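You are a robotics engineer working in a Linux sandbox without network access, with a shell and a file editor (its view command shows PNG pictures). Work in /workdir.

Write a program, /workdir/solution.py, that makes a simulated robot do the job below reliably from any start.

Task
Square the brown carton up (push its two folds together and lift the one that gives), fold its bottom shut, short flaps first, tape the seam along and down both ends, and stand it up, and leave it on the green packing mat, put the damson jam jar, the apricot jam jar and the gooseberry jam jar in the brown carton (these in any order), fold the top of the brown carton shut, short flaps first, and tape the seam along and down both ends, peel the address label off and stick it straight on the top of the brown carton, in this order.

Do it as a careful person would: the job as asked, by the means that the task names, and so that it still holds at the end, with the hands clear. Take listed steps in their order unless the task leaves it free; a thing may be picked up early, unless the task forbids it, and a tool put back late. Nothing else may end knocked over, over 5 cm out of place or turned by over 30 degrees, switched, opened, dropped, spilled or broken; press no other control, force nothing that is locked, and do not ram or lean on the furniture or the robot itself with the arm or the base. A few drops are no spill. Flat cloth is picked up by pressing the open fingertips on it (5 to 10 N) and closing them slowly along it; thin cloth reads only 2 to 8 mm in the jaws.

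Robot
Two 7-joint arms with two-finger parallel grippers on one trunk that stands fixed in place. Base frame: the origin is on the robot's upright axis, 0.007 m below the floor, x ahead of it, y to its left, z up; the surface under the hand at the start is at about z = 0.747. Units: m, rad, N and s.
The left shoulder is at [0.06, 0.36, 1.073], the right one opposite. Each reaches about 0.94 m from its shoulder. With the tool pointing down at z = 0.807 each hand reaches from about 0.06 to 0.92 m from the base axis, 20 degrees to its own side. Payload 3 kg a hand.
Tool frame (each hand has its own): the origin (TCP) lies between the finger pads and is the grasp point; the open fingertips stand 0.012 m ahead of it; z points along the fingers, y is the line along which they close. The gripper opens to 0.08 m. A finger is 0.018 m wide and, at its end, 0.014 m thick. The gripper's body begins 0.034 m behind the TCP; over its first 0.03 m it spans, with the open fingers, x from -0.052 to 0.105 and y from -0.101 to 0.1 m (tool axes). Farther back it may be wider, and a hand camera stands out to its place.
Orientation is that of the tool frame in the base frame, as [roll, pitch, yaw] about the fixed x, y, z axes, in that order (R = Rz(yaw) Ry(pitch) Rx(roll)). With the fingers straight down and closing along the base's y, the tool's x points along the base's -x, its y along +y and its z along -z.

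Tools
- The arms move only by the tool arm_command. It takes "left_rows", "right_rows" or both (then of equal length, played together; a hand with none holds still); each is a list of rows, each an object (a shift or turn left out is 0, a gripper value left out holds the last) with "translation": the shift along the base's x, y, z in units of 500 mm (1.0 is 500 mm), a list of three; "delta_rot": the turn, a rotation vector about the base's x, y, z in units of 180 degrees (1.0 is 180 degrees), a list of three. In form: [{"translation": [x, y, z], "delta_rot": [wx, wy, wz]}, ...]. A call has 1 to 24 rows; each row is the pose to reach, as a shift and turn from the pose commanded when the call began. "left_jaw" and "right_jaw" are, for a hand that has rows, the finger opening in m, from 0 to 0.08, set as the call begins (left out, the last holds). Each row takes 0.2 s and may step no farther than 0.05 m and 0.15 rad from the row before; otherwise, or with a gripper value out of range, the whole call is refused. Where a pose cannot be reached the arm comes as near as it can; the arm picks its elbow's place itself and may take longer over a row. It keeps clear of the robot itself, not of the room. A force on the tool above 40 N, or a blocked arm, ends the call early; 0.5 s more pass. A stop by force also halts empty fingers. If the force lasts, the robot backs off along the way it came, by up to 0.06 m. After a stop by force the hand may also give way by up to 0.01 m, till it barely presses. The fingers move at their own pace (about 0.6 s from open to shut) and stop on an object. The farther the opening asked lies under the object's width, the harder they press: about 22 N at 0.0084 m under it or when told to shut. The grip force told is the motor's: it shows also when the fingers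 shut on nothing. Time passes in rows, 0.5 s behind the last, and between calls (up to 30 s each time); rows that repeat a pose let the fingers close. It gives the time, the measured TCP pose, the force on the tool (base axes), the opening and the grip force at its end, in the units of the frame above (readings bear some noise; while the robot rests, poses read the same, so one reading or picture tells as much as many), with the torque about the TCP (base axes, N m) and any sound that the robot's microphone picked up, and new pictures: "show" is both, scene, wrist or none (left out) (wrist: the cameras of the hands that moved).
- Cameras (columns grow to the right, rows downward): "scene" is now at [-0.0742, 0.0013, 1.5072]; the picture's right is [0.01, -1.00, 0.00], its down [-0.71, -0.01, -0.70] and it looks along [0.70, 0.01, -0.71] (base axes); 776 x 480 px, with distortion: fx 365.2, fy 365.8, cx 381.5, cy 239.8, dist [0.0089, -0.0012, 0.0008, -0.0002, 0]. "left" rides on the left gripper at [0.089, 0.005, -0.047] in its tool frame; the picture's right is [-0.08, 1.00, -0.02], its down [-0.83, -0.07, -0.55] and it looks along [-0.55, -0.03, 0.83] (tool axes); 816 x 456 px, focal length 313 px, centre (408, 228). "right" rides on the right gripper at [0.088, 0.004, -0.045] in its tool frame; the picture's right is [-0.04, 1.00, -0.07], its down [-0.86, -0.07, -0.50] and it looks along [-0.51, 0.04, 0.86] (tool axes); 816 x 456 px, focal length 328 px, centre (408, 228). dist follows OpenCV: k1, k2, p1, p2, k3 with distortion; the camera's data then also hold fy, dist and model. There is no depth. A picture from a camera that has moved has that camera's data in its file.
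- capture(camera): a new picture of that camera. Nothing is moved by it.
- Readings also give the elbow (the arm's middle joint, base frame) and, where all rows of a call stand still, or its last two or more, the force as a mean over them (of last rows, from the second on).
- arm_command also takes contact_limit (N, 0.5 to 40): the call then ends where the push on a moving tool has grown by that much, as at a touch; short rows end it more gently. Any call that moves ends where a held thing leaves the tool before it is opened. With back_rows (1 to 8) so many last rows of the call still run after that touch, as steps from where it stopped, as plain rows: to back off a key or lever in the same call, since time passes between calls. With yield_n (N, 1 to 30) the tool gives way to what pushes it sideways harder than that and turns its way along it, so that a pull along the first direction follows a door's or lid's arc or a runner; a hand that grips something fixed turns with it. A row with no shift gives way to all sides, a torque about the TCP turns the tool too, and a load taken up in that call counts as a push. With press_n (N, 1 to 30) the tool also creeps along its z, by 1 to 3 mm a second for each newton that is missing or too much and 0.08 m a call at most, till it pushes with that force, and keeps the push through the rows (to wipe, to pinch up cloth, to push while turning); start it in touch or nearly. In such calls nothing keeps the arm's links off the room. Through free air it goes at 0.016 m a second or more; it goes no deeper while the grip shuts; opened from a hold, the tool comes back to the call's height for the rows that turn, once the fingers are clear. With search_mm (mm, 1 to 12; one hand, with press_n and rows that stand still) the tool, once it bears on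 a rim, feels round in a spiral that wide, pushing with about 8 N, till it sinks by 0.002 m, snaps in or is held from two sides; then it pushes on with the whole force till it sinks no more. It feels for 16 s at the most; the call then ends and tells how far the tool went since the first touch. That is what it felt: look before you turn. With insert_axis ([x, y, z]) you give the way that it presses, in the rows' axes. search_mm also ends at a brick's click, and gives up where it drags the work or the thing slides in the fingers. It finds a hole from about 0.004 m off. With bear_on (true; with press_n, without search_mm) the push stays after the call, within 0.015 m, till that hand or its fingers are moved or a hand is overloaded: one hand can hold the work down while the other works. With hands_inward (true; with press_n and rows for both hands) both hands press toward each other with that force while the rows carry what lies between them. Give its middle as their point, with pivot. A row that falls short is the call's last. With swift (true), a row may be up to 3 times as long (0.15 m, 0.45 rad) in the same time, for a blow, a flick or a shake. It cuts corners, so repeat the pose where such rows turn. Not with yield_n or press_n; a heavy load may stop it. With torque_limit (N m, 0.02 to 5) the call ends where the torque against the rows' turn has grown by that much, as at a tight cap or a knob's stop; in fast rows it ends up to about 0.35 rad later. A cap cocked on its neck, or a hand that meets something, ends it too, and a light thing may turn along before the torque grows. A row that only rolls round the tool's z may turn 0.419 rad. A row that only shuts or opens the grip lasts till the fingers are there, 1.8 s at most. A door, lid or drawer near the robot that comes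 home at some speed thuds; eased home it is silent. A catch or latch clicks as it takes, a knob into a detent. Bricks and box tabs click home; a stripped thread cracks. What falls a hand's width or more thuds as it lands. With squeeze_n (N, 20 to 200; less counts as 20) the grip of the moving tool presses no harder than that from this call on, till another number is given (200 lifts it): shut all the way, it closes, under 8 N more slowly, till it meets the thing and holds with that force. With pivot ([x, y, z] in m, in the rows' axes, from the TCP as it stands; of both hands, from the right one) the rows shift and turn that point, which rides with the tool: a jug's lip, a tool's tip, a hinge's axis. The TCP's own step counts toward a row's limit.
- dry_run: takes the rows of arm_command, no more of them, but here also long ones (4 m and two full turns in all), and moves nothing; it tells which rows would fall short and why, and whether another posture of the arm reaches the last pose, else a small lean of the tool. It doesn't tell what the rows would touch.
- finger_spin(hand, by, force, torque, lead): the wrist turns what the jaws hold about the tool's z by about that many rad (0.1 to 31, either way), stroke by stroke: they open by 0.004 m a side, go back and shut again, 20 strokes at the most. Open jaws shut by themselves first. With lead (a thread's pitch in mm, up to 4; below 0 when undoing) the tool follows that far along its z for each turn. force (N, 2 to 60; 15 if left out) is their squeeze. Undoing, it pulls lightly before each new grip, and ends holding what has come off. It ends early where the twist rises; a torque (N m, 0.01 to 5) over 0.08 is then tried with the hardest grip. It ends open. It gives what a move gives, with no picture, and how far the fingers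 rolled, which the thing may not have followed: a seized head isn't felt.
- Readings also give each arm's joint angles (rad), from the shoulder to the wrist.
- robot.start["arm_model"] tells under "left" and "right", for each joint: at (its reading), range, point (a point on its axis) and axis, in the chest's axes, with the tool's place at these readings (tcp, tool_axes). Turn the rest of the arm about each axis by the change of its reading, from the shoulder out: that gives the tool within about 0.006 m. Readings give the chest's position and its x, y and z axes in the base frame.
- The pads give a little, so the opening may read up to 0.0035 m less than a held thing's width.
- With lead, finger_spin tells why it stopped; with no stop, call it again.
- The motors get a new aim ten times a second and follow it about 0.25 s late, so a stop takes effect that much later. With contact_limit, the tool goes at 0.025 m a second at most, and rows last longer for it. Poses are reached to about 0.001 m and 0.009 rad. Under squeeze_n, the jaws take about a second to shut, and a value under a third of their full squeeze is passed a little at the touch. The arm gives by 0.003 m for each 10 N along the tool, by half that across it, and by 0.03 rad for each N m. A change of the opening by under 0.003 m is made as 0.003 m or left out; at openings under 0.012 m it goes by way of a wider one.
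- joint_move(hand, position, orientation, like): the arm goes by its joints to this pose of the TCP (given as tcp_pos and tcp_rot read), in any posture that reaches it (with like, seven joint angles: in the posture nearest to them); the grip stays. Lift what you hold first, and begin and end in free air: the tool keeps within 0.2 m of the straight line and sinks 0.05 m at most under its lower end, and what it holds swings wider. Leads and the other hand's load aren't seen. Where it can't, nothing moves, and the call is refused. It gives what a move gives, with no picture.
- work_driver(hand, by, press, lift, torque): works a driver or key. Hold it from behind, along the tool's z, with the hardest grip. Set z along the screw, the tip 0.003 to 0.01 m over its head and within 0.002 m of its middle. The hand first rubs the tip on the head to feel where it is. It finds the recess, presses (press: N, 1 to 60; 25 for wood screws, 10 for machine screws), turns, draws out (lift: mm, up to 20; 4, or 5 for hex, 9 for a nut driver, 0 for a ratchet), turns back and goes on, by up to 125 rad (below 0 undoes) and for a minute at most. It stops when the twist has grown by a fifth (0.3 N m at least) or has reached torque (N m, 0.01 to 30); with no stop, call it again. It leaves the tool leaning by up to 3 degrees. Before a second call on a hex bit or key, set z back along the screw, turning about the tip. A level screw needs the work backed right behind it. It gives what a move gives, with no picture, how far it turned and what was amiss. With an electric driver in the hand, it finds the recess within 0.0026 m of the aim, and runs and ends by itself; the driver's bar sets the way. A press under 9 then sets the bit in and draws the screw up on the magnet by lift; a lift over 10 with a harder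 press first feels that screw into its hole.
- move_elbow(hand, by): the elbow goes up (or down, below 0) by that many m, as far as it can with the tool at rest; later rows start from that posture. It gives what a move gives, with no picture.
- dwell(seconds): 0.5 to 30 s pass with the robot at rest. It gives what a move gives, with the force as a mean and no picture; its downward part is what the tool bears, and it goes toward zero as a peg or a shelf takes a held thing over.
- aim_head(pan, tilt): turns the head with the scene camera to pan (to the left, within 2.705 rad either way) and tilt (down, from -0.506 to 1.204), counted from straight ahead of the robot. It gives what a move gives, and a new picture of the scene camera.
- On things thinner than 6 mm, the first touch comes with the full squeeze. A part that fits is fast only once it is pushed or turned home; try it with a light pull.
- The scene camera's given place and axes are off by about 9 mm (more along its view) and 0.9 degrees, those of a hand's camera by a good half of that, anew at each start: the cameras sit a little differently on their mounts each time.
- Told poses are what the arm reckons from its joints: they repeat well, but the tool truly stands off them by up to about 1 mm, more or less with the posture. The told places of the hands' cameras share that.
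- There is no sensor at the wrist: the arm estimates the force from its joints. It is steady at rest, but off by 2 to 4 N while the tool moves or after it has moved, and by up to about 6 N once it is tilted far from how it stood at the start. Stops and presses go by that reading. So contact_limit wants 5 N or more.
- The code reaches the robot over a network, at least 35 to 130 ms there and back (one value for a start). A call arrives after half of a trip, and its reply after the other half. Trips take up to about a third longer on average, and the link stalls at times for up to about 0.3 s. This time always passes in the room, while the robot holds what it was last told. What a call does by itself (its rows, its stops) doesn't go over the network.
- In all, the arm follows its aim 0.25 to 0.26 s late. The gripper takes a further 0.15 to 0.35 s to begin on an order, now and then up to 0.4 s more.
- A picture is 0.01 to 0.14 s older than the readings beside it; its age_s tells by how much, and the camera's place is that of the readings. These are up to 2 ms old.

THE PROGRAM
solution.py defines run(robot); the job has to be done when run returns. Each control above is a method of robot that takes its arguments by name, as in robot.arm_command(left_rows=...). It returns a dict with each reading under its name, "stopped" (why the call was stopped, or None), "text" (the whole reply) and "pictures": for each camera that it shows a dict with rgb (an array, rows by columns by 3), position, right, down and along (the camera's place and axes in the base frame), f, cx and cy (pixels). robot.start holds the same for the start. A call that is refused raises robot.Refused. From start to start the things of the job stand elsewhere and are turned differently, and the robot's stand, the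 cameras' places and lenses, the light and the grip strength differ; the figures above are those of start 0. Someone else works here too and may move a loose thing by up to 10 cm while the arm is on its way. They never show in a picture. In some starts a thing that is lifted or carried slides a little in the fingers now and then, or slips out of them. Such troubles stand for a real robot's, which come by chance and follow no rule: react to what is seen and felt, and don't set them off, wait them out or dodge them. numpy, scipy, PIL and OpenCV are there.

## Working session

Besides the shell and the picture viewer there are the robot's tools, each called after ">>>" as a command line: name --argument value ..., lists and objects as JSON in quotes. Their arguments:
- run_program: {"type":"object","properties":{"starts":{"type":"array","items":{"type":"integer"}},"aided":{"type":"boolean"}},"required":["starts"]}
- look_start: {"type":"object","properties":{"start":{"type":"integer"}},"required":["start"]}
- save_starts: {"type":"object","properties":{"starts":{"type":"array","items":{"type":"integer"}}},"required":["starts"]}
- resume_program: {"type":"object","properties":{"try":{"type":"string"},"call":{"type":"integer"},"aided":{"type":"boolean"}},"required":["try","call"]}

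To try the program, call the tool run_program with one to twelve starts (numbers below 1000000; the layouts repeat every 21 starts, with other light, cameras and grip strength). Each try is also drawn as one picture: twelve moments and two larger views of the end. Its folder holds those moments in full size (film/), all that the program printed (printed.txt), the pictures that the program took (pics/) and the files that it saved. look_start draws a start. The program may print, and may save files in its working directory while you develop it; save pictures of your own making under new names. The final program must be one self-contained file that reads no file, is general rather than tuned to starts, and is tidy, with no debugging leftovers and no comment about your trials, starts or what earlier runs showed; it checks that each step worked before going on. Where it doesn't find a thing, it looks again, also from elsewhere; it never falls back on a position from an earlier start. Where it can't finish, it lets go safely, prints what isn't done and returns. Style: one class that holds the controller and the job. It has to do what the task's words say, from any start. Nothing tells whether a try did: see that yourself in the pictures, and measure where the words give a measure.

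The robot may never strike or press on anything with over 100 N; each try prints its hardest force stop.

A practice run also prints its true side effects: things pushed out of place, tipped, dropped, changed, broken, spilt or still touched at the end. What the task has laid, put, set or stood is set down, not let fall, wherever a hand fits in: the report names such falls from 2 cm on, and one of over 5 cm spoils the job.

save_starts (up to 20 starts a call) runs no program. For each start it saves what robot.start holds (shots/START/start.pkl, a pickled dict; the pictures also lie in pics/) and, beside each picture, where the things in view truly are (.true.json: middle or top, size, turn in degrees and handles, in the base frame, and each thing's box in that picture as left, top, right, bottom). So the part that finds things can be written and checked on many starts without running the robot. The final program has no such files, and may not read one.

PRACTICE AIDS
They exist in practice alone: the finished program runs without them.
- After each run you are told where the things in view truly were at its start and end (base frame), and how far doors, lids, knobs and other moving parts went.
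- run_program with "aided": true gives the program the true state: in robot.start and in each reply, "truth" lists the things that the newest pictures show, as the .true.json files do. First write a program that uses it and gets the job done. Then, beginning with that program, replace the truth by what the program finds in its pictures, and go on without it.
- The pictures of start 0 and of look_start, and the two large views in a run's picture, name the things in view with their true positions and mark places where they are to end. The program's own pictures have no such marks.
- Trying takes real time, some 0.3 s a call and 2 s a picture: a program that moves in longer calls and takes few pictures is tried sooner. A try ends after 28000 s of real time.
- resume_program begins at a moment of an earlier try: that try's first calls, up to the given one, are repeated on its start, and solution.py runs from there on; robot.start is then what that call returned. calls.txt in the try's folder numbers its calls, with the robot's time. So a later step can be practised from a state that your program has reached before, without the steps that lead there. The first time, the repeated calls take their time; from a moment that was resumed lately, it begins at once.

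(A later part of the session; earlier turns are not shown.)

```bash
cd /workdir; cat src/a_head.py src/b_move.py
```

```text
"""Erects a flat carton, packs three jam jars into it, tapes it shut and labels it."""
from functools import partial
from types import SimpleNamespace

import cv2
import numpy as np
from scipy.spatial.transform import Rotation

X, Y, Z = np.eye(3)
DEG = np.pi / 180
SIDE = {'left': 1, 'right': -1}
SHOULDER = np.array([0.06, -0.36, 1.073])  # the right one; the left arm is its mirror image
JOINT_LOW = np.array([-2.86, -1.728, -2.86, 0.105, -2.86, -0.576, -3.648])
JOINT_HIGH = np.array([2.86, 1.728, 2.86, 3.037, 2.86, 3.124, 2.077])

# Colours as (log red/green, log green/blue), and the RGB weights that set a colour off from its surroundings.
HUES = {'card': (0.21, 0.32), 'mat': (-0.47, 0.22), 'table': (-0.19, -0.14), 'white': (0.02, 0.04),
        'red': (0.8, 0.05), 'orange': (0.5, 0.6), 'purple': (0.28, -0.42), 'lime': (-0.45, 0.56)}
KINDS = list(HUES) + ['black', 'unseen']
TINTS = {'card': (1, -0.6, -0.4), 'mat': (0, 1, -1), 'white': (0.2, 0.2, 0.6),
         'orange': (1, 0, -1), 'purple': (0.6, -1, 0.4), 'lime': (0, 1, -1)}
LIDS = {'purple': 'damson', 'orange': 'apricot', 'lime': 'gooseberry'}

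# The carton's inner measures, and how far its flaps' creases lie from its middle.
LENGTH, WIDTH, BOARD, FLAP = 0.2, 0.14, 0.0036, 0.0717
LONG_RIM, SHORT_RIM, LID = 0.048, 0.0443, 0.05
END, FLANK = (LENGTH + BOARD) / 2, (WIDTH + BOARD) / 2
BOTTOM, TOP, LONG, SHORT = 0, 1, slice(0, 4, 2), slice(1, 4, 2)
# For each stance: the carton's axes (lengthwise, across, toward its top) and the height of its 'place'.
STANCES = {'lying': (np.array([Y, Z, X]).T, 0), 'inverted': (np.array([X, -Y, -Z]).T, 0.119),
           'on end': (np.array([-Z, -Y, -X]).T, 0.1036), 'on its side': (np.array([-Y, Z, -X]).T, 0.0736),
           'upright': (np.eye(3), LID)}

MAT, LABEL = (0.3, 0.38, 0), (0.088, 0.059, 0)
TABLE = (-0.22, 0.4), (-0.68, 0.68)  # how far it reaches from the mat's middle
JAR, FEEDER = 0.063, 0.075  # heights
LEG = np.array([0.012, 0.026, 0.043])  # how far down the carton's ends the tape is pressed on
# The tape gun's axes: from its handle to its roller, to the roll's side, off its side plate; origin under the roll.
ROLLER, HANDLE = np.array([0.1064, -0.061, 0.029]), np.array([-0.0706, -0.027, 0.029])


def but(*kinds):
    return [kind for kind in KINDS if kind not in (*kinds, 'unseen')]


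def vec(*values):
    return np.array(values, float)


def unit(v):
    return v / np.linalg.norm(v)


def turn(axis, angle):
    return Rotation.from_rotvec(unit(axis) * angle).as_matrix()


def heading(angle):
    return vec(np.cos(angle), np.sin(angle), 0)


def wrap(angle, period=2 * np.pi):
    return (angle + period / 2) % period - period / 2


def grid(xs, ys, zs):
    return np.array([(x, y, z) for x in xs for y in ys for z in zs], float)


def patch(length, width, count=5):
    return grid(*[np.linspace(-0.5, 0.5, count) * size for size in (length, width)], [0])


def border(length, width):
    points = patch(1, 1, 7)
    return points[abs(points).max(1) > 0.49] * (length, width, 0)


def ring(radius, heights, count=20):
    return np.array([radius * heading(2 * np.pi * i / count) + z * Z for i in range(count) for z in heights])


def posed(thing, points):
    """Points of a thing's own frame in the base frame."""
    return thing['place'] + np.asarray(points) @ turn(Z, thing['yaw']).T


def clearance(points, thing, *areas):
    """How far points lie outside rectangles (x range, y range) of a thing's frame, seen from above."""
    local = ((points - thing['place']) @ turn(Z, thing['yaw']))[:, None, :2]
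    outside = np.maximum(np.array(areas)[..., 0] - local, local - np.array(areas)[..., 1])
    return (np.linalg.norm(np.maximum(outside, 0), axis=2) + np.minimum(outside.max(2), 0)).min(1)


def pick(image, pixels):
    where = np.float32(pixels).reshape(len(pixels), -1, 2)
    values = cv2.remap(image, where, None, cv2.INTER_LINEAR, borderValue=(np.nan,) * 3)
    return values.reshape(pixels.shape[:-1] + image.shape[2:])


def frame(fingers, camera):
    """Tool axes from the way that the fingers point and the side on which the camera sits."""
    across = unit(np.cross(fingers, camera))
    return np.column_stack([np.cross(across, unit(fingers)), across, unit(fingers)])


def leaning(out, tilt, camera=None):
    """Tool axes with the fingers down and the wrist leaning toward out by tilt degrees."""
    return frame(-Z * np.cos(tilt * DEG) - out * np.sin(tilt * DEG), out if camera is None else camera)


def tip(point, axes, x=0.0, y=0.0):
    """The tool pose that puts a point of the fingertips' plane on the given point."""
    return point - axes @ vec(x, y, 0.012), axes


def moved(pose, shift):
    return pose[0] + shift, pose[1]


class Packer:
    """The robot's controller and the packing job.

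    A move that does not go as planned raises InterruptedError, and its step is tried again.
    A step that cannot be done raises RuntimeError.
    """

    def __init__(self, robot):
        self.robot = robot
        self.reply = robot.start
        self.aim = {hand: self.pose(hand) for hand in SIDE}
        self.trim = {camera: np.zeros(6) for camera in ('scene', *SIDE)}
        self.cast = {camera: np.zeros(2) for camera in self.trim}
        self.table = 0.74
        self.felt = {}
        self.jars, self.spots, self.parked = {}, {}, set()
        self.box = self.mat = self.gun = self.label = self.overview = self.bay = self.bench = self.shots = None

    # ------------------------------------------------------------------ moving

    def pose(self, hand):
        return vec(*self.reply[hand + '_tcp_pos']), Rotation.from_euler('xyz', self.reply[hand + '_tcp_rot']).as_matrix()

    def force(self, hand):
        return vec(*self.reply[hand + '_wrist_force'])

    def heard(self, sound):
        return sound in self.reply['text'].partition('heard:')[2].partition('\n')[0]

    def glide(self, ways, step=0.04, swivel=0.13, jaw=None, softly=False, **options):
        """Takes the hands through their lists of poses together, the last leg softly if so asked.

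        Step and swivel are the most for one row.
        """
        paths = {hand: [self.aim[hand]] for hand in ways}
        stages = list(zip(*ways.values()))
        for goals in stages:
            step = 0.002 if softly and goals is stages[-1] else step
            legs = [(path, *path[-1], *self.change(path[-1], goal)) for path, goal in zip(paths.values(), goals)]
            count = int(max(max(np.linalg.norm(shift) / step, np.linalg.norm(twist) / swivel)
                            for *_, shift, twist in legs) * 0.999) + 1
            for path, place, axes, shift, twist in legs:
                path += [(place + k * shift, Rotation.from_rotvec(k * twist).as_matrix() @ axes)
                         for k in np.arange(1, count + 1) / count]
        if jaw is not None:
            options.update({hand + '_jaw': jaw for hand in ways})
        for first in range(1, max(map(len, paths.values())), 24):
            for hand, path in paths.items():
                changes = [self.change(self.aim[hand], pose) for pose in path[first:first + 24]]
                options[hand + '_rows'] = [{'translation': (shift / 0.5).tolist(), 'delta_rot': (twist / np.pi).tolist()}
                                           for shift, twist in changes]
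            self.order(self.robot.arm_command, {hand: path[:first + 24][-1] for hand, path in paths.items()}, options)

    @staticmethod
    def change(start, goal):
        return goal[0] - start[0], Rotation.from_matrix(goal[1] @ start[1].T).as_rotvec()

    def order(self, control, goals, arguments):
        """Runs one control and keeps track of the poses that the robot was last told."""
        try:
            self.reply = control(**arguments)
        except self.robot.Refused as refusal:
            raise InterruptedError(f'refused: {refusal}') from None
        self.aim.update(goals)
        if self.reply['stopped']:
            self.aim.update({hand: self.pose(hand) for hand in SIDE})
            raise InterruptedError(self.reply['stopped'])
        short = [hand for hand in goals if f'{hand} hand out of reach' in self.reply['text']]
        self.aim.update({hand: self.pose(hand) for hand in short})
        if any(np.linalg.norm(self.aim[hand][0] - goals[hand][0]) > 0.03 for hand in short):
            raise InterruptedError('out of reach')

    def move(self, hand, *poses, **options):
        self.glide({hand: poses}, **options)

    def move_both(self, pose_of, *stages, **options):
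        self.glide({hand: [pose_of(hand, *stage) for stage in stages] for hand in SIDE}, **options)

    def shift(self, hand, *shifts, **options):
        self.move(hand, *[moved(self.aim[hand], shift) for shift in shifts], **options)

    def grip(self, hand, jaw, squeeze=200):
        self.shift(hand, 0 * Z, jaw=jaw, squeeze_n=squeeze)
        return self.reply[hand + '_grip_width']

    def grasp(self, hand, least, most):
        if not least < self.grip(hand, 0) < most:
            raise InterruptedError('the fingers missed')

    def wait(self, seconds):
        self.reply = self.robot.dwell(seconds=seconds)

    def touch(self, hand, depth):
        """Lowers the hand bit by bit till it presses on something; tells how far it went down."""
        height, idle = self.aim[hand][0][2], self.force(hand)[2]
        for _ in range(int(depth / 0.0015)):
            self.shift(hand, -0.0015 * Z)
            if self.force(hand)[2] - idle > 6:
                return height - self.pose(hand)[0][2]
        raise InterruptedError('nothing to touch')

    @staticmethod
    def posture(hand, place, axes):
        """Joint angles for a tool pose, with the elbow high and the joints far from their stops; None if too far."""
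        def between(a, b, axis):
            return np.arctan2((np.cross(a, b) * axis).sum(1), (a * b).sum(1))

        mirror = vec(1, -SIDE[hand], 1)
        x, z = axes[:, 0] * mirror, axes[:, 2] * mirror
        q7 = np.tile(np.linspace(JOINT_LOW[6], JOINT_HIGH[6], 230), 2)
        crank = np.outer(np.sin(q7), np.cross(z, x)) - np.outer(np.cos(q7), x)
        wrist = place * mirror - 0.207 * z - 0.088 * crank - SHOULDER
        with np.errstate(invalid='ignore', divide='ignore'):
            q4 = 0.467 + np.arccos(((wrist ** 2).sum(1) - 0.3266 ** 2 - 0.3928 ** 2) / (2 * 0.3266 * 0.3928))
            cos, sin = np.cos(q4)[:, None], np.sin(q4)[:, None]
            along, aside = 0.384 + 0.316 * cos + 0.0825 * sin, 0.0825 * (cos - 1) - 0.316 * sin
            a, b = wrist @ z, (wrist * crank).sum(1)
            q6 = wrap(np.arctan2(b, a) + np.repeat([1, -1], 230) * np.arccos(along[:, 0] / np.hypot(a, b)))
            forearm = np.outer(np.cos(q6), z) + crank * np.sin(q6)[:, None]
            under = (wrist - forearm * along) / aside
            hinge, upper = np.cross(forearm, under), forearm * cos - under * sin
            sign = np.sign((np.cross(Z, upper) * hinge).sum(1))
            q1 = np.arctan2(sign * upper[:, 1], sign * upper[:, 0])
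            q3 = between(np.column_stack([-np.sin(q1), np.cos(q1), 0 * q1]), hinge, upper)
            q5 = between(hinge, np.cross(crank, z), forearm)
            angles = np.column_stack([q1, sign * np.arccos(upper[:, 2]), q3, q4, q5, q6, q7])
            margin = np.minimum(angles - JOINT_LOW, JOINT_HIGH - angles).min(1)
        elbow = wrist - 0.384 * forearm + 0.0825 * under
        merit = np.where(margin > 0, elbow[:, 2] + 0.5 * np.minimum(margin, 0.5) - 0.03 * abs(q5), -np.inf)
        return angles[merit.argmax()].tolist() if (margin > 0).any() else None

    def swing(self, hand, pose):
        """Goes through free air to a pose by the joints, and so into a good posture."""
        like = self.posture(hand, *pose)
        arguments = dict(hand=hand, position=pose[0].tolist(), like=like,
                         orientation=Rotation.from_matrix(pose[1]).as_euler('xyz').tolist())
        for _ in range(3 if like else 0):
            try:
                return self.order(self.robot.joint_move, {hand: pose}, arguments)
            except InterruptedError as trouble:
                if not str(trouble).startswith('refused'):
                    raise
        return self.move(hand, pose)

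    def stand_by(self, *hands, aside=0.0):
        """Brings the hands high up beside the carton, from where their cameras see all of it."""
        middle = np.clip(self.panels(self.box).mean((0, 1)), (0.62, -0.25, 0), (0.72, 0.1, 0))
        for hand in hands or SIDE:
            out = SIDE[hand] * Y
            self.swing(hand, (middle + 0.24 * out + vec(-0.02 - aside, 0, self.table + 0.34 + aside), leaning(out, 15)))

    def let_go(self):
        """Eases the fingers open and draws the hands out and up."""
        for hand in SIDE:
            place, axes = self.aim[hand]
            back = place - 0.02 * axes[:, 2]
            try:
                self.grip(hand, min(self.reply[hand + '_grip_width'] + 0.014, 0.08))
                self.move(hand, (back, axes), (vec(*back[:2], max(back[2], self.table + 0.28)), axes), step=0.015)
            except InterruptedError:
                continue
```

```bash
cd /workdir; cat src/c_see.py
```

```text
    # ------------------------------------------------------------------ seeing

    def look(self, *cameras):
        self.wait(0.5)
        return [self.develop(name, self.robot.capture(camera=name)['pictures'][name]) for name in cameras]

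    def develop(self, camera, picture):
        axes = np.column_stack([picture[name] for name in ('right', 'down', 'along')])
        shot = SimpleNamespace(camera=camera, rgb=cv2.GaussianBlur(np.asarray(picture['rgb'], np.float32), (0, 0), 0.8),
                               place=vec(*picture['position']), axes=Rotation.from_matrix(axes).as_matrix(),
                               focal=vec(picture['f'], picture.get('fy', picture['f'])), dist=picture.get('dist'),
                               centre=vec(picture['cx'], picture['cy']) - 0.5)
        self.sort_colours(shot)
        return shot

    def sort_colours(self, shot):
        """Notes the hue and the kind of colour of each pixel."""
        shot.hue = -np.diff(np.log(shot.rgb + 4)) - np.float32(self.cast[shot.camera])
        shot.kind = np.int8(np.argmin([((shot.hue - np.float32(hue)) ** 2).sum(-1) for hue in HUES.values()], axis=0))
        light = shot.rgb.max(-1) / np.median(shot.rgb.max(-1))
        for name, least in (('white', 0.8), ('table', 0.55)):
            shot.kind[(shot.kind == KINDS.index(name)) & (light < least)] = KINDS.index('black')
        shot.kind[(shot.kind == KINDS.index('orange')) & (shot.rgb[..., 0] < 90)] = KINDS.index('card')
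        shot.kind[[0, -1]] = shot.kind[:, [0, -1]] = KINDS.index('unseen')

    def balance(self, shots):
        """Learns each camera's colour cast from the flat carton."""
        points = self.panels(self.box).mean(1)
        for camera in self.cast:
            hues = [self.sample(shot, shot.hue, points) for shot in shots if shot.camera == camera]
            self.cast[camera] += np.nan_to_num(np.nanmedian(hues, (0, 1)) - HUES['card'])
        for shot in shots:
            self.sort_colours(shot)

    def project(self, shot, points, trim=None):
        """Where points of the base frame lie in a picture. The trim corrects the camera's told mounting."""
        trim = self.trim[shot.camera] if trim is None else trim
        local = (points - shot.place - shot.axes @ trim[:3]) @ (shot.axes @ cv2.Rodrigues(trim[3:])[0])
        flat = np.clip(local[..., :2] / np.maximum(local[..., 2:], 1e-3), -8, 8)
        if shot.dist is not None:
            k1, k2, p1, p2, k3 = shot.dist
            r2 = np.minimum((flat ** 2).sum(-1, keepdims=True), 3)
            skew = vec(p2, p1)
            flat = flat * (1 + r2 * (k1 + r2 * (k2 + r2 * k3)) + 2 * (flat @ skew)[..., None]) + r2 * skew
        return flat * shot.focal + shot.centre

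    def sample(self, shot, image, points):
        """What an image of this shot holds at points of the base frame; nan outside of it."""
        return pick(image, self.project(shot, points))

    @staticmethod
    def shows(shot, pixels, kinds):
        """Whether these pixels have one of these kinds of colour."""
        rows, columns = shot.kind.shape
        u, v = np.moveaxis((pixels + 0.5).astype(int), -1, 0)
        return np.array([name in kinds for name in KINDS])[shot.kind[v.clip(0, rows - 1), u.clip(0, columns - 1)]]

    def share(self, shots, points, kinds):
        """The share of the points that the pictures show in these kinds of colour."""
        hits, seen = 0, 0.1
        for shot in shots:
            pixels = self.project(shot, points)
            hits = hits + self.shows(shot, pixels, kinds).mean(-1)
            seen = seen + self.shows(shot, pixels, but()).mean(-1)
        return hits / np.maximum(seen, len(shots) / 3)

    def agreement(self, shots, marks, places, yaw=0.0):
        """How well all marks (points, kinds of colour) agree with the pictures at each of the places."""
        return np.prod([self.share(shots, places[:, None] + points @ turn(Z, yaw).T, kinds) for points, kinds in marks], axis=0)

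    def search(self, shots, marks, places, yaws):
        scores = np.array([self.agreement(shots, marks, places, yaw) for yaw in yaws])
        i, j = np.unravel_index(scores.argmax(), scores.shape)
        return {'place': places[j].copy(), 'yaw': yaws[i], 'score': scores[i, j]}

    def edges(self, shot, solids, kinds, reach, trim=None):
        """Pairs points on the joint outline of convex solids with colour edges up to reach pixels away."""
        pixels = self.project(shot, np.vstack(solids), trim)
        covered = np.zeros(shot.kind.shape, np.uint8)
        samples, first = [], 0
        for solid in solids:
            hull = first + cv2.convexHull(np.float32(pixels[first:first + len(solid)]), returnPoints=False).ravel()
            first += len(solid)
            cv2.fillConvexPoly(covered, np.int32(pixels[hull] * 16), 1, shift=4)
            for a, b in zip(hull, np.roll(hull, -1)):
                count = min(int(np.linalg.norm(pixels[b] - pixels[a]) / 5 + 0.7), 80)
                samples += [(a, b, (k + 0.5) / count) for k in range(count)]
        a, b, share = np.reshape(samples, (-1, 3)).T
        a, b = a.astype(int), b.astype(int)
        blend = np.eye(first)[a] * (1 - share[:, None]) + np.eye(first)[b] * share[:, None]
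        spots = self.project(shot, blend @ np.vstack(solids), trim)
        normals = (pixels[b] - pixels[a]) @ np.array([[0, -1], [1, 0]])
        normals /= np.linalg.norm(normals, axis=1, keepdims=True)
        beyond = spots + 2.5 * normals
        keep = ~self.shows(shot, beyond, ['unseen'])
        keep[keep] = covered[tuple((beyond[keep] + 0.5).astype(int).T[::-1])] == 0
        blend, spots, normals = blend[keep], spots[keep], normals[keep]
        if not keep.any():
            return blend, spots, normals, 0
        reach = round(reach * max(1, 0.3 / np.linalg.norm(np.vstack(solids).mean(0) - shot.place)))
        steps = np.arange(-reach - 1.5, reach + 1.6, 0.5)
        lines = np.float32(spots[:, None] + steps[:, None] * normals[:, None])
        profile = cv2.remap(shot.rgb, lines[..., 0], lines[..., 1], cv2.INTER_CUBIC)
        fall = profile[:, :-4] - profile[:, 4:]
        fall = fall @ vec(*TINTS[kinds[0]]) if kinds else abs(fall).max(2)
        lines, across = lines[:, 3:-3], 3 * normals[:, None]
        before, here, after = fall[:, :-2], fall[:, 1:-1], fall[:, 2:]
        crest = (here > before) & (here >= after) & (here > 4)
        if kinds:
            crest &= self.shows(shot, lines - across, kinds) & ~self.shows(shot, lines + across, [*kinds, 'unseen'])
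        found = np.flatnonzero(crest.any(1))
        best = found, (here * crest / (1 + (steps[3:-3] / reach) ** 2))[found].argmax(1)
        shift = 0.25 * (after - before)[best] / (2 * here - before - after)[best]
        return blend[found], lines[best] + shift[:, None] * normals[found], normals[found], len(spots)

    def fit(self, shots, shape, guess, slack, reaches=(20, 12, 6, 4, 3, 3)):
        """Adjusts the entries of a guess that slack names till the shape's outlines lie on the pictures' edges.

        The shape maps such a state to (solids, kinds of colour) pairs. The result's 'match' is the share of the
        outline that lies on an edge.
        """
        spread = np.concatenate([np.ravel(value) for value in slack.values()])
        ends = np.cumsum([np.size(value) for value in slack.values()])
        free = np.eye(len(spread))[spread > 0]

        def state(x):
            changes = np.split(x @ free * spread, ends[:-1])
            return {**guess, **{name: guess[name] + change.reshape(np.shape(guess[name]))
                                for name, change in zip(slack, changes)}}

        def misses(x):
            now = state(x)
            corners = [np.vstack(solids) for solids, _ in shape(now)]
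            return np.concatenate([((self.project(shot, blend @ corners[part], now.get(shot.camera)) - spots)
                                    * normals).sum(1) for shot, part, blend, spots, normals, _ in pairs])

        x = np.zeros(len(free))
        for reach in reaches:
            at = state(x)
            pairs = [(shot, part, *self.edges(shot, solids, kinds, reach, at.get(shot.camera)))
                     for part, (solids, kinds) in enumerate(shape(at)) for shot in shots]
            miss = misses(x)
            slope = np.column_stack([(misses(x + 1e-3 * e) - miss) / 1e-3 for e in np.eye(len(x))])
            step = np.zeros(len(x))
            for scale in np.geomspace(reach, reach / 6, 6):
                weight = 1 / (1 + ((miss + slope @ step) / scale) ** 2) / 4
                step = -np.linalg.solve(slope.T * weight @ slope + np.eye(len(x)), slope.T * weight @ miss + x)
            x = x + step
        return {**state(x), 'match': (abs(misses(x)) < 1.2).sum() / max(sum(pair[-1] for pair in pairs), 1)}

    def settle(self, shots, shape, guess):
        """Fits a thing that can only have shifted and turned on what it stands on."""
        return self.fit(shots, shape, guess, dict(place=vec(0.01, 0.01, 0), yaw=0.1), (10, 6, 4, 3, 3))

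    def panels(self, box):
        """The corners of the carton's four walls and eight flaps."""
        slant = vec(-np.cos(box['angle']), np.sin(box['angle']), 0)
        solids = []
        for wall, (along, span, other, rim) in enumerate([(X, LENGTH, -WIDTH * slant, LONG_RIM),
                                                          (slant, WIDTH, LENGTH * X, SHORT_RIM),
                                                          (-X, LENGTH, WIDTH * slant, LONG_RIM),
                                                          (-slant, WIDTH, -LENGTH * X, SHORT_RIM)]):
            out = np.cross(along, Z)
            middle = (other + BOARD * out) / 2
            slab = grid((-0.5, 0.5), (-0.5, 0.5), (0, 1))
            solids.append(middle - rim * Z + slab @ np.array([(span + 0.0024) * along, BOARD * out, 2 * rim * Z]))
            for end, fold in zip((-Z, Z), box['flaps'][:, wall]):
                cos, sin = np.cos(fold), np.sin(fold)
                solids.append(middle + rim * end + slab @ np.array(
                    [(span - 0.005) * along, BOARD * (cos * out + sin * end), FLAP * (cos * end - sin * out)]))
        solids = np.array(solids)
        if box['stance'] == 'lying':
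            solids += WIDTH / 2 * slant + BOARD * Y
        return posed(box, solids @ STANCES[box['stance']][0].T)

    def carton_shape(self, box):
        return [(self.panels(box), ('card', 'orange'))]

    def gun_shape(self, gun):
        web = np.array([(x, y, z) for x, y in ((0.047, 0.028), (0.115, -0.054)) for z in (0.005, 0.053)])
        solids = ring(0.0537, (0.0055, 0.054), 28), grid((-0.188, -0.06), (-0.037, -0.017), (0.0146, 0.0437)), web
        return [([posed(gun, solid) for solid in solids], ('orange', 'red', 'card'))]

    def sheet_shape(self, size, kind):
        return lambda sheet: [([posed(sheet, grid((-0.5, 0.5), (-0.5, 0.5), [0]) * size)], (kind,))]

    def table_top(self, step, height=0.0, near=None, span=0.13):
        """Places over the table: all that are within reach, or those around a given one."""
        if near is None:
            return grid(np.arange(0.45, 1.0, step), np.arange(-0.85, 0.65, step), [self.table + height])
        offsets = np.arange(-span, span + step / 2, step)
        return grid(near[0] + offsets, near[1] + offsets, [self.table + height])

    def locate(self, shots, marks, height, step, yaws=(0,), near=None, avoid=()):
        """A coarse search for marks, and a finer one around its result."""
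        places = self.table_top(step, height, near)
        if self.mat:
            places = places[clearance(places, self.mat, TABLE) < 0]
        for thing in avoid:
            places = places[np.linalg.norm(places - thing['place'], axis=1) > 0.05]
        found = self.search(shots, marks, places, yaws)
        yaws = found['yaw'] + np.ptp(yaws) / len(yaws) * np.linspace(-0.8, 0.8, min(len(yaws), 5))
        return self.search(shots, marks, self.table_top(step / 3, height, found['place'], step), yaws)

    def calibrate(self, doubt):
        """Corrects the cameras' mountings till all survey pictures agree on the flat carton's outline."""
        shots, box = self.overview
        mounting = vec(0.003, 0.003, 0.009, 0.006, 0.006, 0.006)
        guess = {**box, **self.trim, 'place': vec(*box['place'][:2], self.table)}
        slack = dict(place=vec(0.02, 0.02, doubt), yaw=0.1, scene=2 * mounting, left=mounting, right=mounting)
        box = self.fit(shots, self.carton_shape, guess, slack, (24, 16, 10, 6, 4, 3, 3))
        trim = {camera: box.pop(camera) for camera in self.trim}
        if box['match'] < 0.45:
            return None
        self.overview, self.trim, self.table = (shots, box), trim, box['place'][2]
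        return box

    def find_flat_carton(self, shots):
        marks = [(patch(0.21, 0.31), ['card']), (border(0.27, 0.375), but('card'))]
        found = self.locate(shots[:5], marks, 0.005, 0.03, np.arange(-90, 90, 12) * DEG)
        for yaw in (found['yaw'], wrap(found['yaw'] + np.pi)):
            self.overview = shots, dict(place=found['place'] + WIDTH / 2 * heading(yaw + np.pi / 2), yaw=yaw,
                                      angle=2 * DEG, flaps=np.zeros((2, 4)), stance='lying')
            box = self.calibrate(0.01)
            if box is None:
                return None
            # The slot between the upper layer's flaps tells the carton's bottom from its top.
            if self.shade(shots, box, -0.04) > self.shade(shots, box, -0.1):
                return box
        return None

    def shade(self, shots, box, offset):
        """How much darker than the card beside it a line across the flat carton's flaps is."""
        points = posed(box, grid((-0.1, -0.085, -0.07, 0.07, 0.085, 0.1), offset + vec(-0.01, 0, 0.01), [0.01]))
        return np.nansum([(self.sample(shot, shot.rgb, points)[:, 0].reshape(-1, 3) @ vec(1, -2, 1)).clip(-40, 40)
                          for shot in shots])

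    def card_map(self, shot):
        """How much each fourth pixel speaks for the carton; brown counts in full only in front of the table."""
        kind = shot.kind[::4, ::4]
        v, u = np.indices(kind.shape).reshape(2, -1)
        rays = np.column_stack([(4 * np.column_stack([u, v]) - shot.centre) / shot.focal, 1 + 0 * u]) @ shot.axes.T
        ground = shot.place + rays * (self.table - shot.place[2]) / np.minimum(rays[:, 2:], -0.01)
        on_table = clearance(ground, self.mat, ((-0.2, 0.15), (-0.35, 0.35))).reshape(kind.shape) < 0
        worth = vec(*[{'card': 1, 'orange': 1, 'mat': -2, 'table': -2}.get(name, -0.2) for name in KINDS])[kind]
        return np.minimum(worth, 0.1 + on_table) * (4 * np.linalg.norm(self.mat['place'] - shot.place) / shot.focal[0]) ** 2

    def cover(self, shots, maps, box):
        solids, total = self.panels(box), 0
        for shot, worth in zip(shots, maps):
            mask = np.zeros(worth.shape, np.uint8)
            for corners in self.project(shot, solids):
                cv2.fillConvexPoly(mask, cv2.convexHull(np.int32(corners * 4)), 1, shift=4)
            total += worth[mask > 0].sum()
        return 3000 * total

    def rims(self, shots, end, box):
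        """How well the pictures bear out the visible rims of the flaps at one end of the carton."""
        corners = self.panels(box).reshape(12, 2, 2, 2, 3).mean(2)
        origins = corners[:, 0, 0]
        sides = corners[:, (1, 0), (0, 1)] - origins[:, None]
        normals = np.cross(sides[:, 0], sides[:, 1])[:, None]
        to_panel = np.linalg.inv(np.hstack([sides, normals / np.linalg.norm(normals, axis=2, keepdims=True)]))
        stretches = np.linspace([(0, 0.3), (1, 0.3), (0.05, 1), (0.35, 1), (0.65, 1)],
                                [(0, 0.95), (1, 0.95), (0.35, 1), (0.65, 1), (0.95, 1)], 8, axis=1).reshape(-1, 2)
        points = (origins[:, None] + stretches @ sides)[1 + end::3].reshape(-1, 3)
        faces = (origins[:, None] + grid((0.15, 0.5, 0.85), (0.5, 0.8), [0])[:, :2] @ sides)[1 + end::3]
        local, total = (points - origins[:, None]) @ to_panel, 0
        for shot in shots:
            eye = (shot.place - origins[:, None]) @ to_panel
            crossing = local + (eye - local) * (local[..., 2:] / (local - eye + 1e-9)[..., 2:])
            hidden = ((local[..., 2] * np.sign(eye[..., 2]) < -0.003) & (abs(crossing[..., :2] - 0.5) < 0.52).all(2)).any(0)
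            pixels = self.project(shot, points).reshape(-1, 8, 2)
            across = (pixels[:, -1] - pixels[:, 0]) @ np.array([[0, -1], [1, 0]])
            length = np.linalg.norm(across, axis=1) + 1e-9
            width = np.linspace(-1, 1, 7) * max(2, 0.004 * shot.focal[0] / np.linalg.norm(box['place'] - shot.place))
            strips = pixels[:, :, None] + width[:, None] * (across / length[:, None])[:, None, None]
            contrast = np.ptp(np.log(pick(shot.rgb, strips).mean(1) + 20), axis=1).max(1)
            weight = (1 - hidden.reshape(-1, 8).mean(1)) * np.minimum(length / 20, np.tile((0.3, 0.3, 1, 1, 1), 4))
            total += np.nansum(weight * (np.tanh(contrast / 0.25) - 0.5))
            total -= 0.4 * self.shows(shot, self.project(shot, faces), but('card', 'orange')).sum()
        return total

    @staticmethod
    def tune(box, dials, merit):
        """Tries the notches of each dial (entry, notch, count to either side) in turn, and keeps the best."""
        for name, notch, count in dials:
            trials = {k: {**box, name: box[name] + k * notch} for k in range(-count, count + 1)}
            sound = [k for k, trial in trials.items() if trial['angle'] > 0 and abs(trial['flaps']).max() < 1.9]
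            box = trials[max([0, *sound], key=lambda k: merit(trials[k]) - min(0.1 * abs(k), 0.5))]
        return box

    def find_carton(self, shots, box, loose=None):
        """Finds the carton from a guess: by the area that it covers, then by its edges.

        Loose names what else may be far from the guess: the 'angle' between its walls, or the flaps of BOTTOM or TOP.
        """
        cover = partial(self.cover, shots, [self.card_map(shot) for shot in shots])
        dials = [('place', 0.02 * X), ('place', 0.02 * Y), ('yaw', 0.12)] + [('angle', 0.3)] * (loose == 'angle')
        box = self.tune(box, [(name, size * notch, 5) for size in (1, 1, 0.4, 0.2) for name, notch in dials], cover)
        slack = dict(place=vec(0.01, 0.01, 0), yaw=0.1, angle=min(0.1, box['angle'] / 4), flaps=np.full((2, 4), 0.02))
        if loose in (BOTTOM, TOP):
            box = self.fit(shots, self.carton_shape, box, slack, (12, 8, 5))
            dials = [('flaps', 0.07 * one, 50) for one in np.eye(8).reshape(2, 4, 2, 4)[loose]]
            box = self.tune(box, 2 * dials, partial(self.rims, shots, loose))
        box = self.fit(shots, self.carton_shape, box, slack, (12, 8, 5, 4, 3, 3))
        return {**box, 'score': cover(box) * box['match']}

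    def find_mat(self, shots):
        marks = [(border(0.27, 0.35), ['mat']), (border(0.27, 0.35), ['mat', 'card']),
                 (border(0.33, 0.41), but('mat'))]
        found = self.locate(shots[:5], marks, 0, 0.024, np.arange(-40, 41, 8) * DEG)
        mat = self.fit(shots, self.sheet_shape(MAT, 'mat'), found, dict(place=vec(0.01, 0.01, 0), yaw=0.1), (12, 6, 3))
        return mat if mat['match'] > 0.15 else None

    def find_gun(self, shots, near=None):
        handle = grid(np.linspace(-0.175, -0.075, 5), [-0.027], [0.04])
        marks = [(ring(0.02, [0.054], 4), ['red']), (ring(0.045, [0.05], 6), ['orange']), (handle, ['red']),
                 (grid((-0.17, -0.12), (-0.08, 0.03), [0.02]), but('red'))]
        found = self.locate(shots[:5], marks, 0, 0.021, np.arange(-180, 180, 10) * DEG, near)
        gun = max((self.settle(shots, self.gun_shape, {**found, 'yaw': found['yaw'] + skew}) for skew in (0, -0.12, 0.12)),
                  key=lambda fitted: fitted['match'])
        gun = self.settle(shots, self.gun_shape, gun)
        return gun if gun['match'] > 0.3 else None

    def lid_colours(self, kind):
        """In glare the green lid looks like the mat, which does no harm once the jar has been taken away from it."""
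        return [kind, 'mat'] if kind == 'lime' and kind in self.parked else [kind]

    def find_jar(self, shots, kind, near=None):
        """The middle of the top of the lid of this colour. Glare may whiten the top, but not the lid's side."""
        def lid(colours, jar):
            return [([jar['place'] + ring(0.0215, (0, -jar['skirt']))], colours)]

        def refine(place):
            slack = dict(place=vec(0.01, 0.01, 0.002), skirt=0.01)
            guess = {'place': vec(*place[:2], self.table + JAR), 'skirt': 0.016}
            rough = self.fit(shots, partial(lid, kinds), guess, slack, (8, 5, 3, 2))
            jar = self.fit(shots, partial(lid, []), rough, slack, (8, 5, 3, 2))
            agreement = self.agreement(shots, marks, jar['place'][None])[0]
            return {**jar, 'score': agreement * rough['match'] * jar['match'] ** 2}

        kinds = self.lid_colours(kind)
        marks = [(ring(0.0195, [-0.005, -0.013], 12), kinds), (ring(0.014, [0], 6), but('table', 'black')),
                 (ring(0.038, [0], 12), but(*kinds, 'red'))]
        likely = []
        for _ in range(4):
            likely.append(refine(self.locate(shots, marks, JAR, 0.009, near=near, avoid=likely)['place']))
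        jar = max(likely if near is None else [*likely, refine(near)], key=lambda jar: jar['score'])
        is_expected = near is not None and np.linalg.norm(jar['place'] - near) < 0.012
        return jar if jar['score'] > (0.015 if is_expected else 0.035) else None

    def find_label(self, shots, near=None):
        rim = grid((-0.01, 0.03, 0.06, 0.09), (-0.045, 0.045), [0])
        marks = [(patch(0.07, 0.044, 3), ['white']), (np.vstack([rim, 0.06 * X, 0.09 * X]), ['black']),
                 (border(0.2, 0.2) + 0.04 * X, but('black'))]
        found = self.locate(shots, marks, FEEDER, 0.021, np.arange(-90, 91, 15) * DEG, near)
        slack = dict(place=vec(0.01, 0.01, 0.001), yaw=0.1)
        label = self.fit(shots, self.sheet_shape(LABEL, 'white'), found, slack, (10, 6, 4, 3, 3))
        return label if label['match'] > 0.3 else None
```

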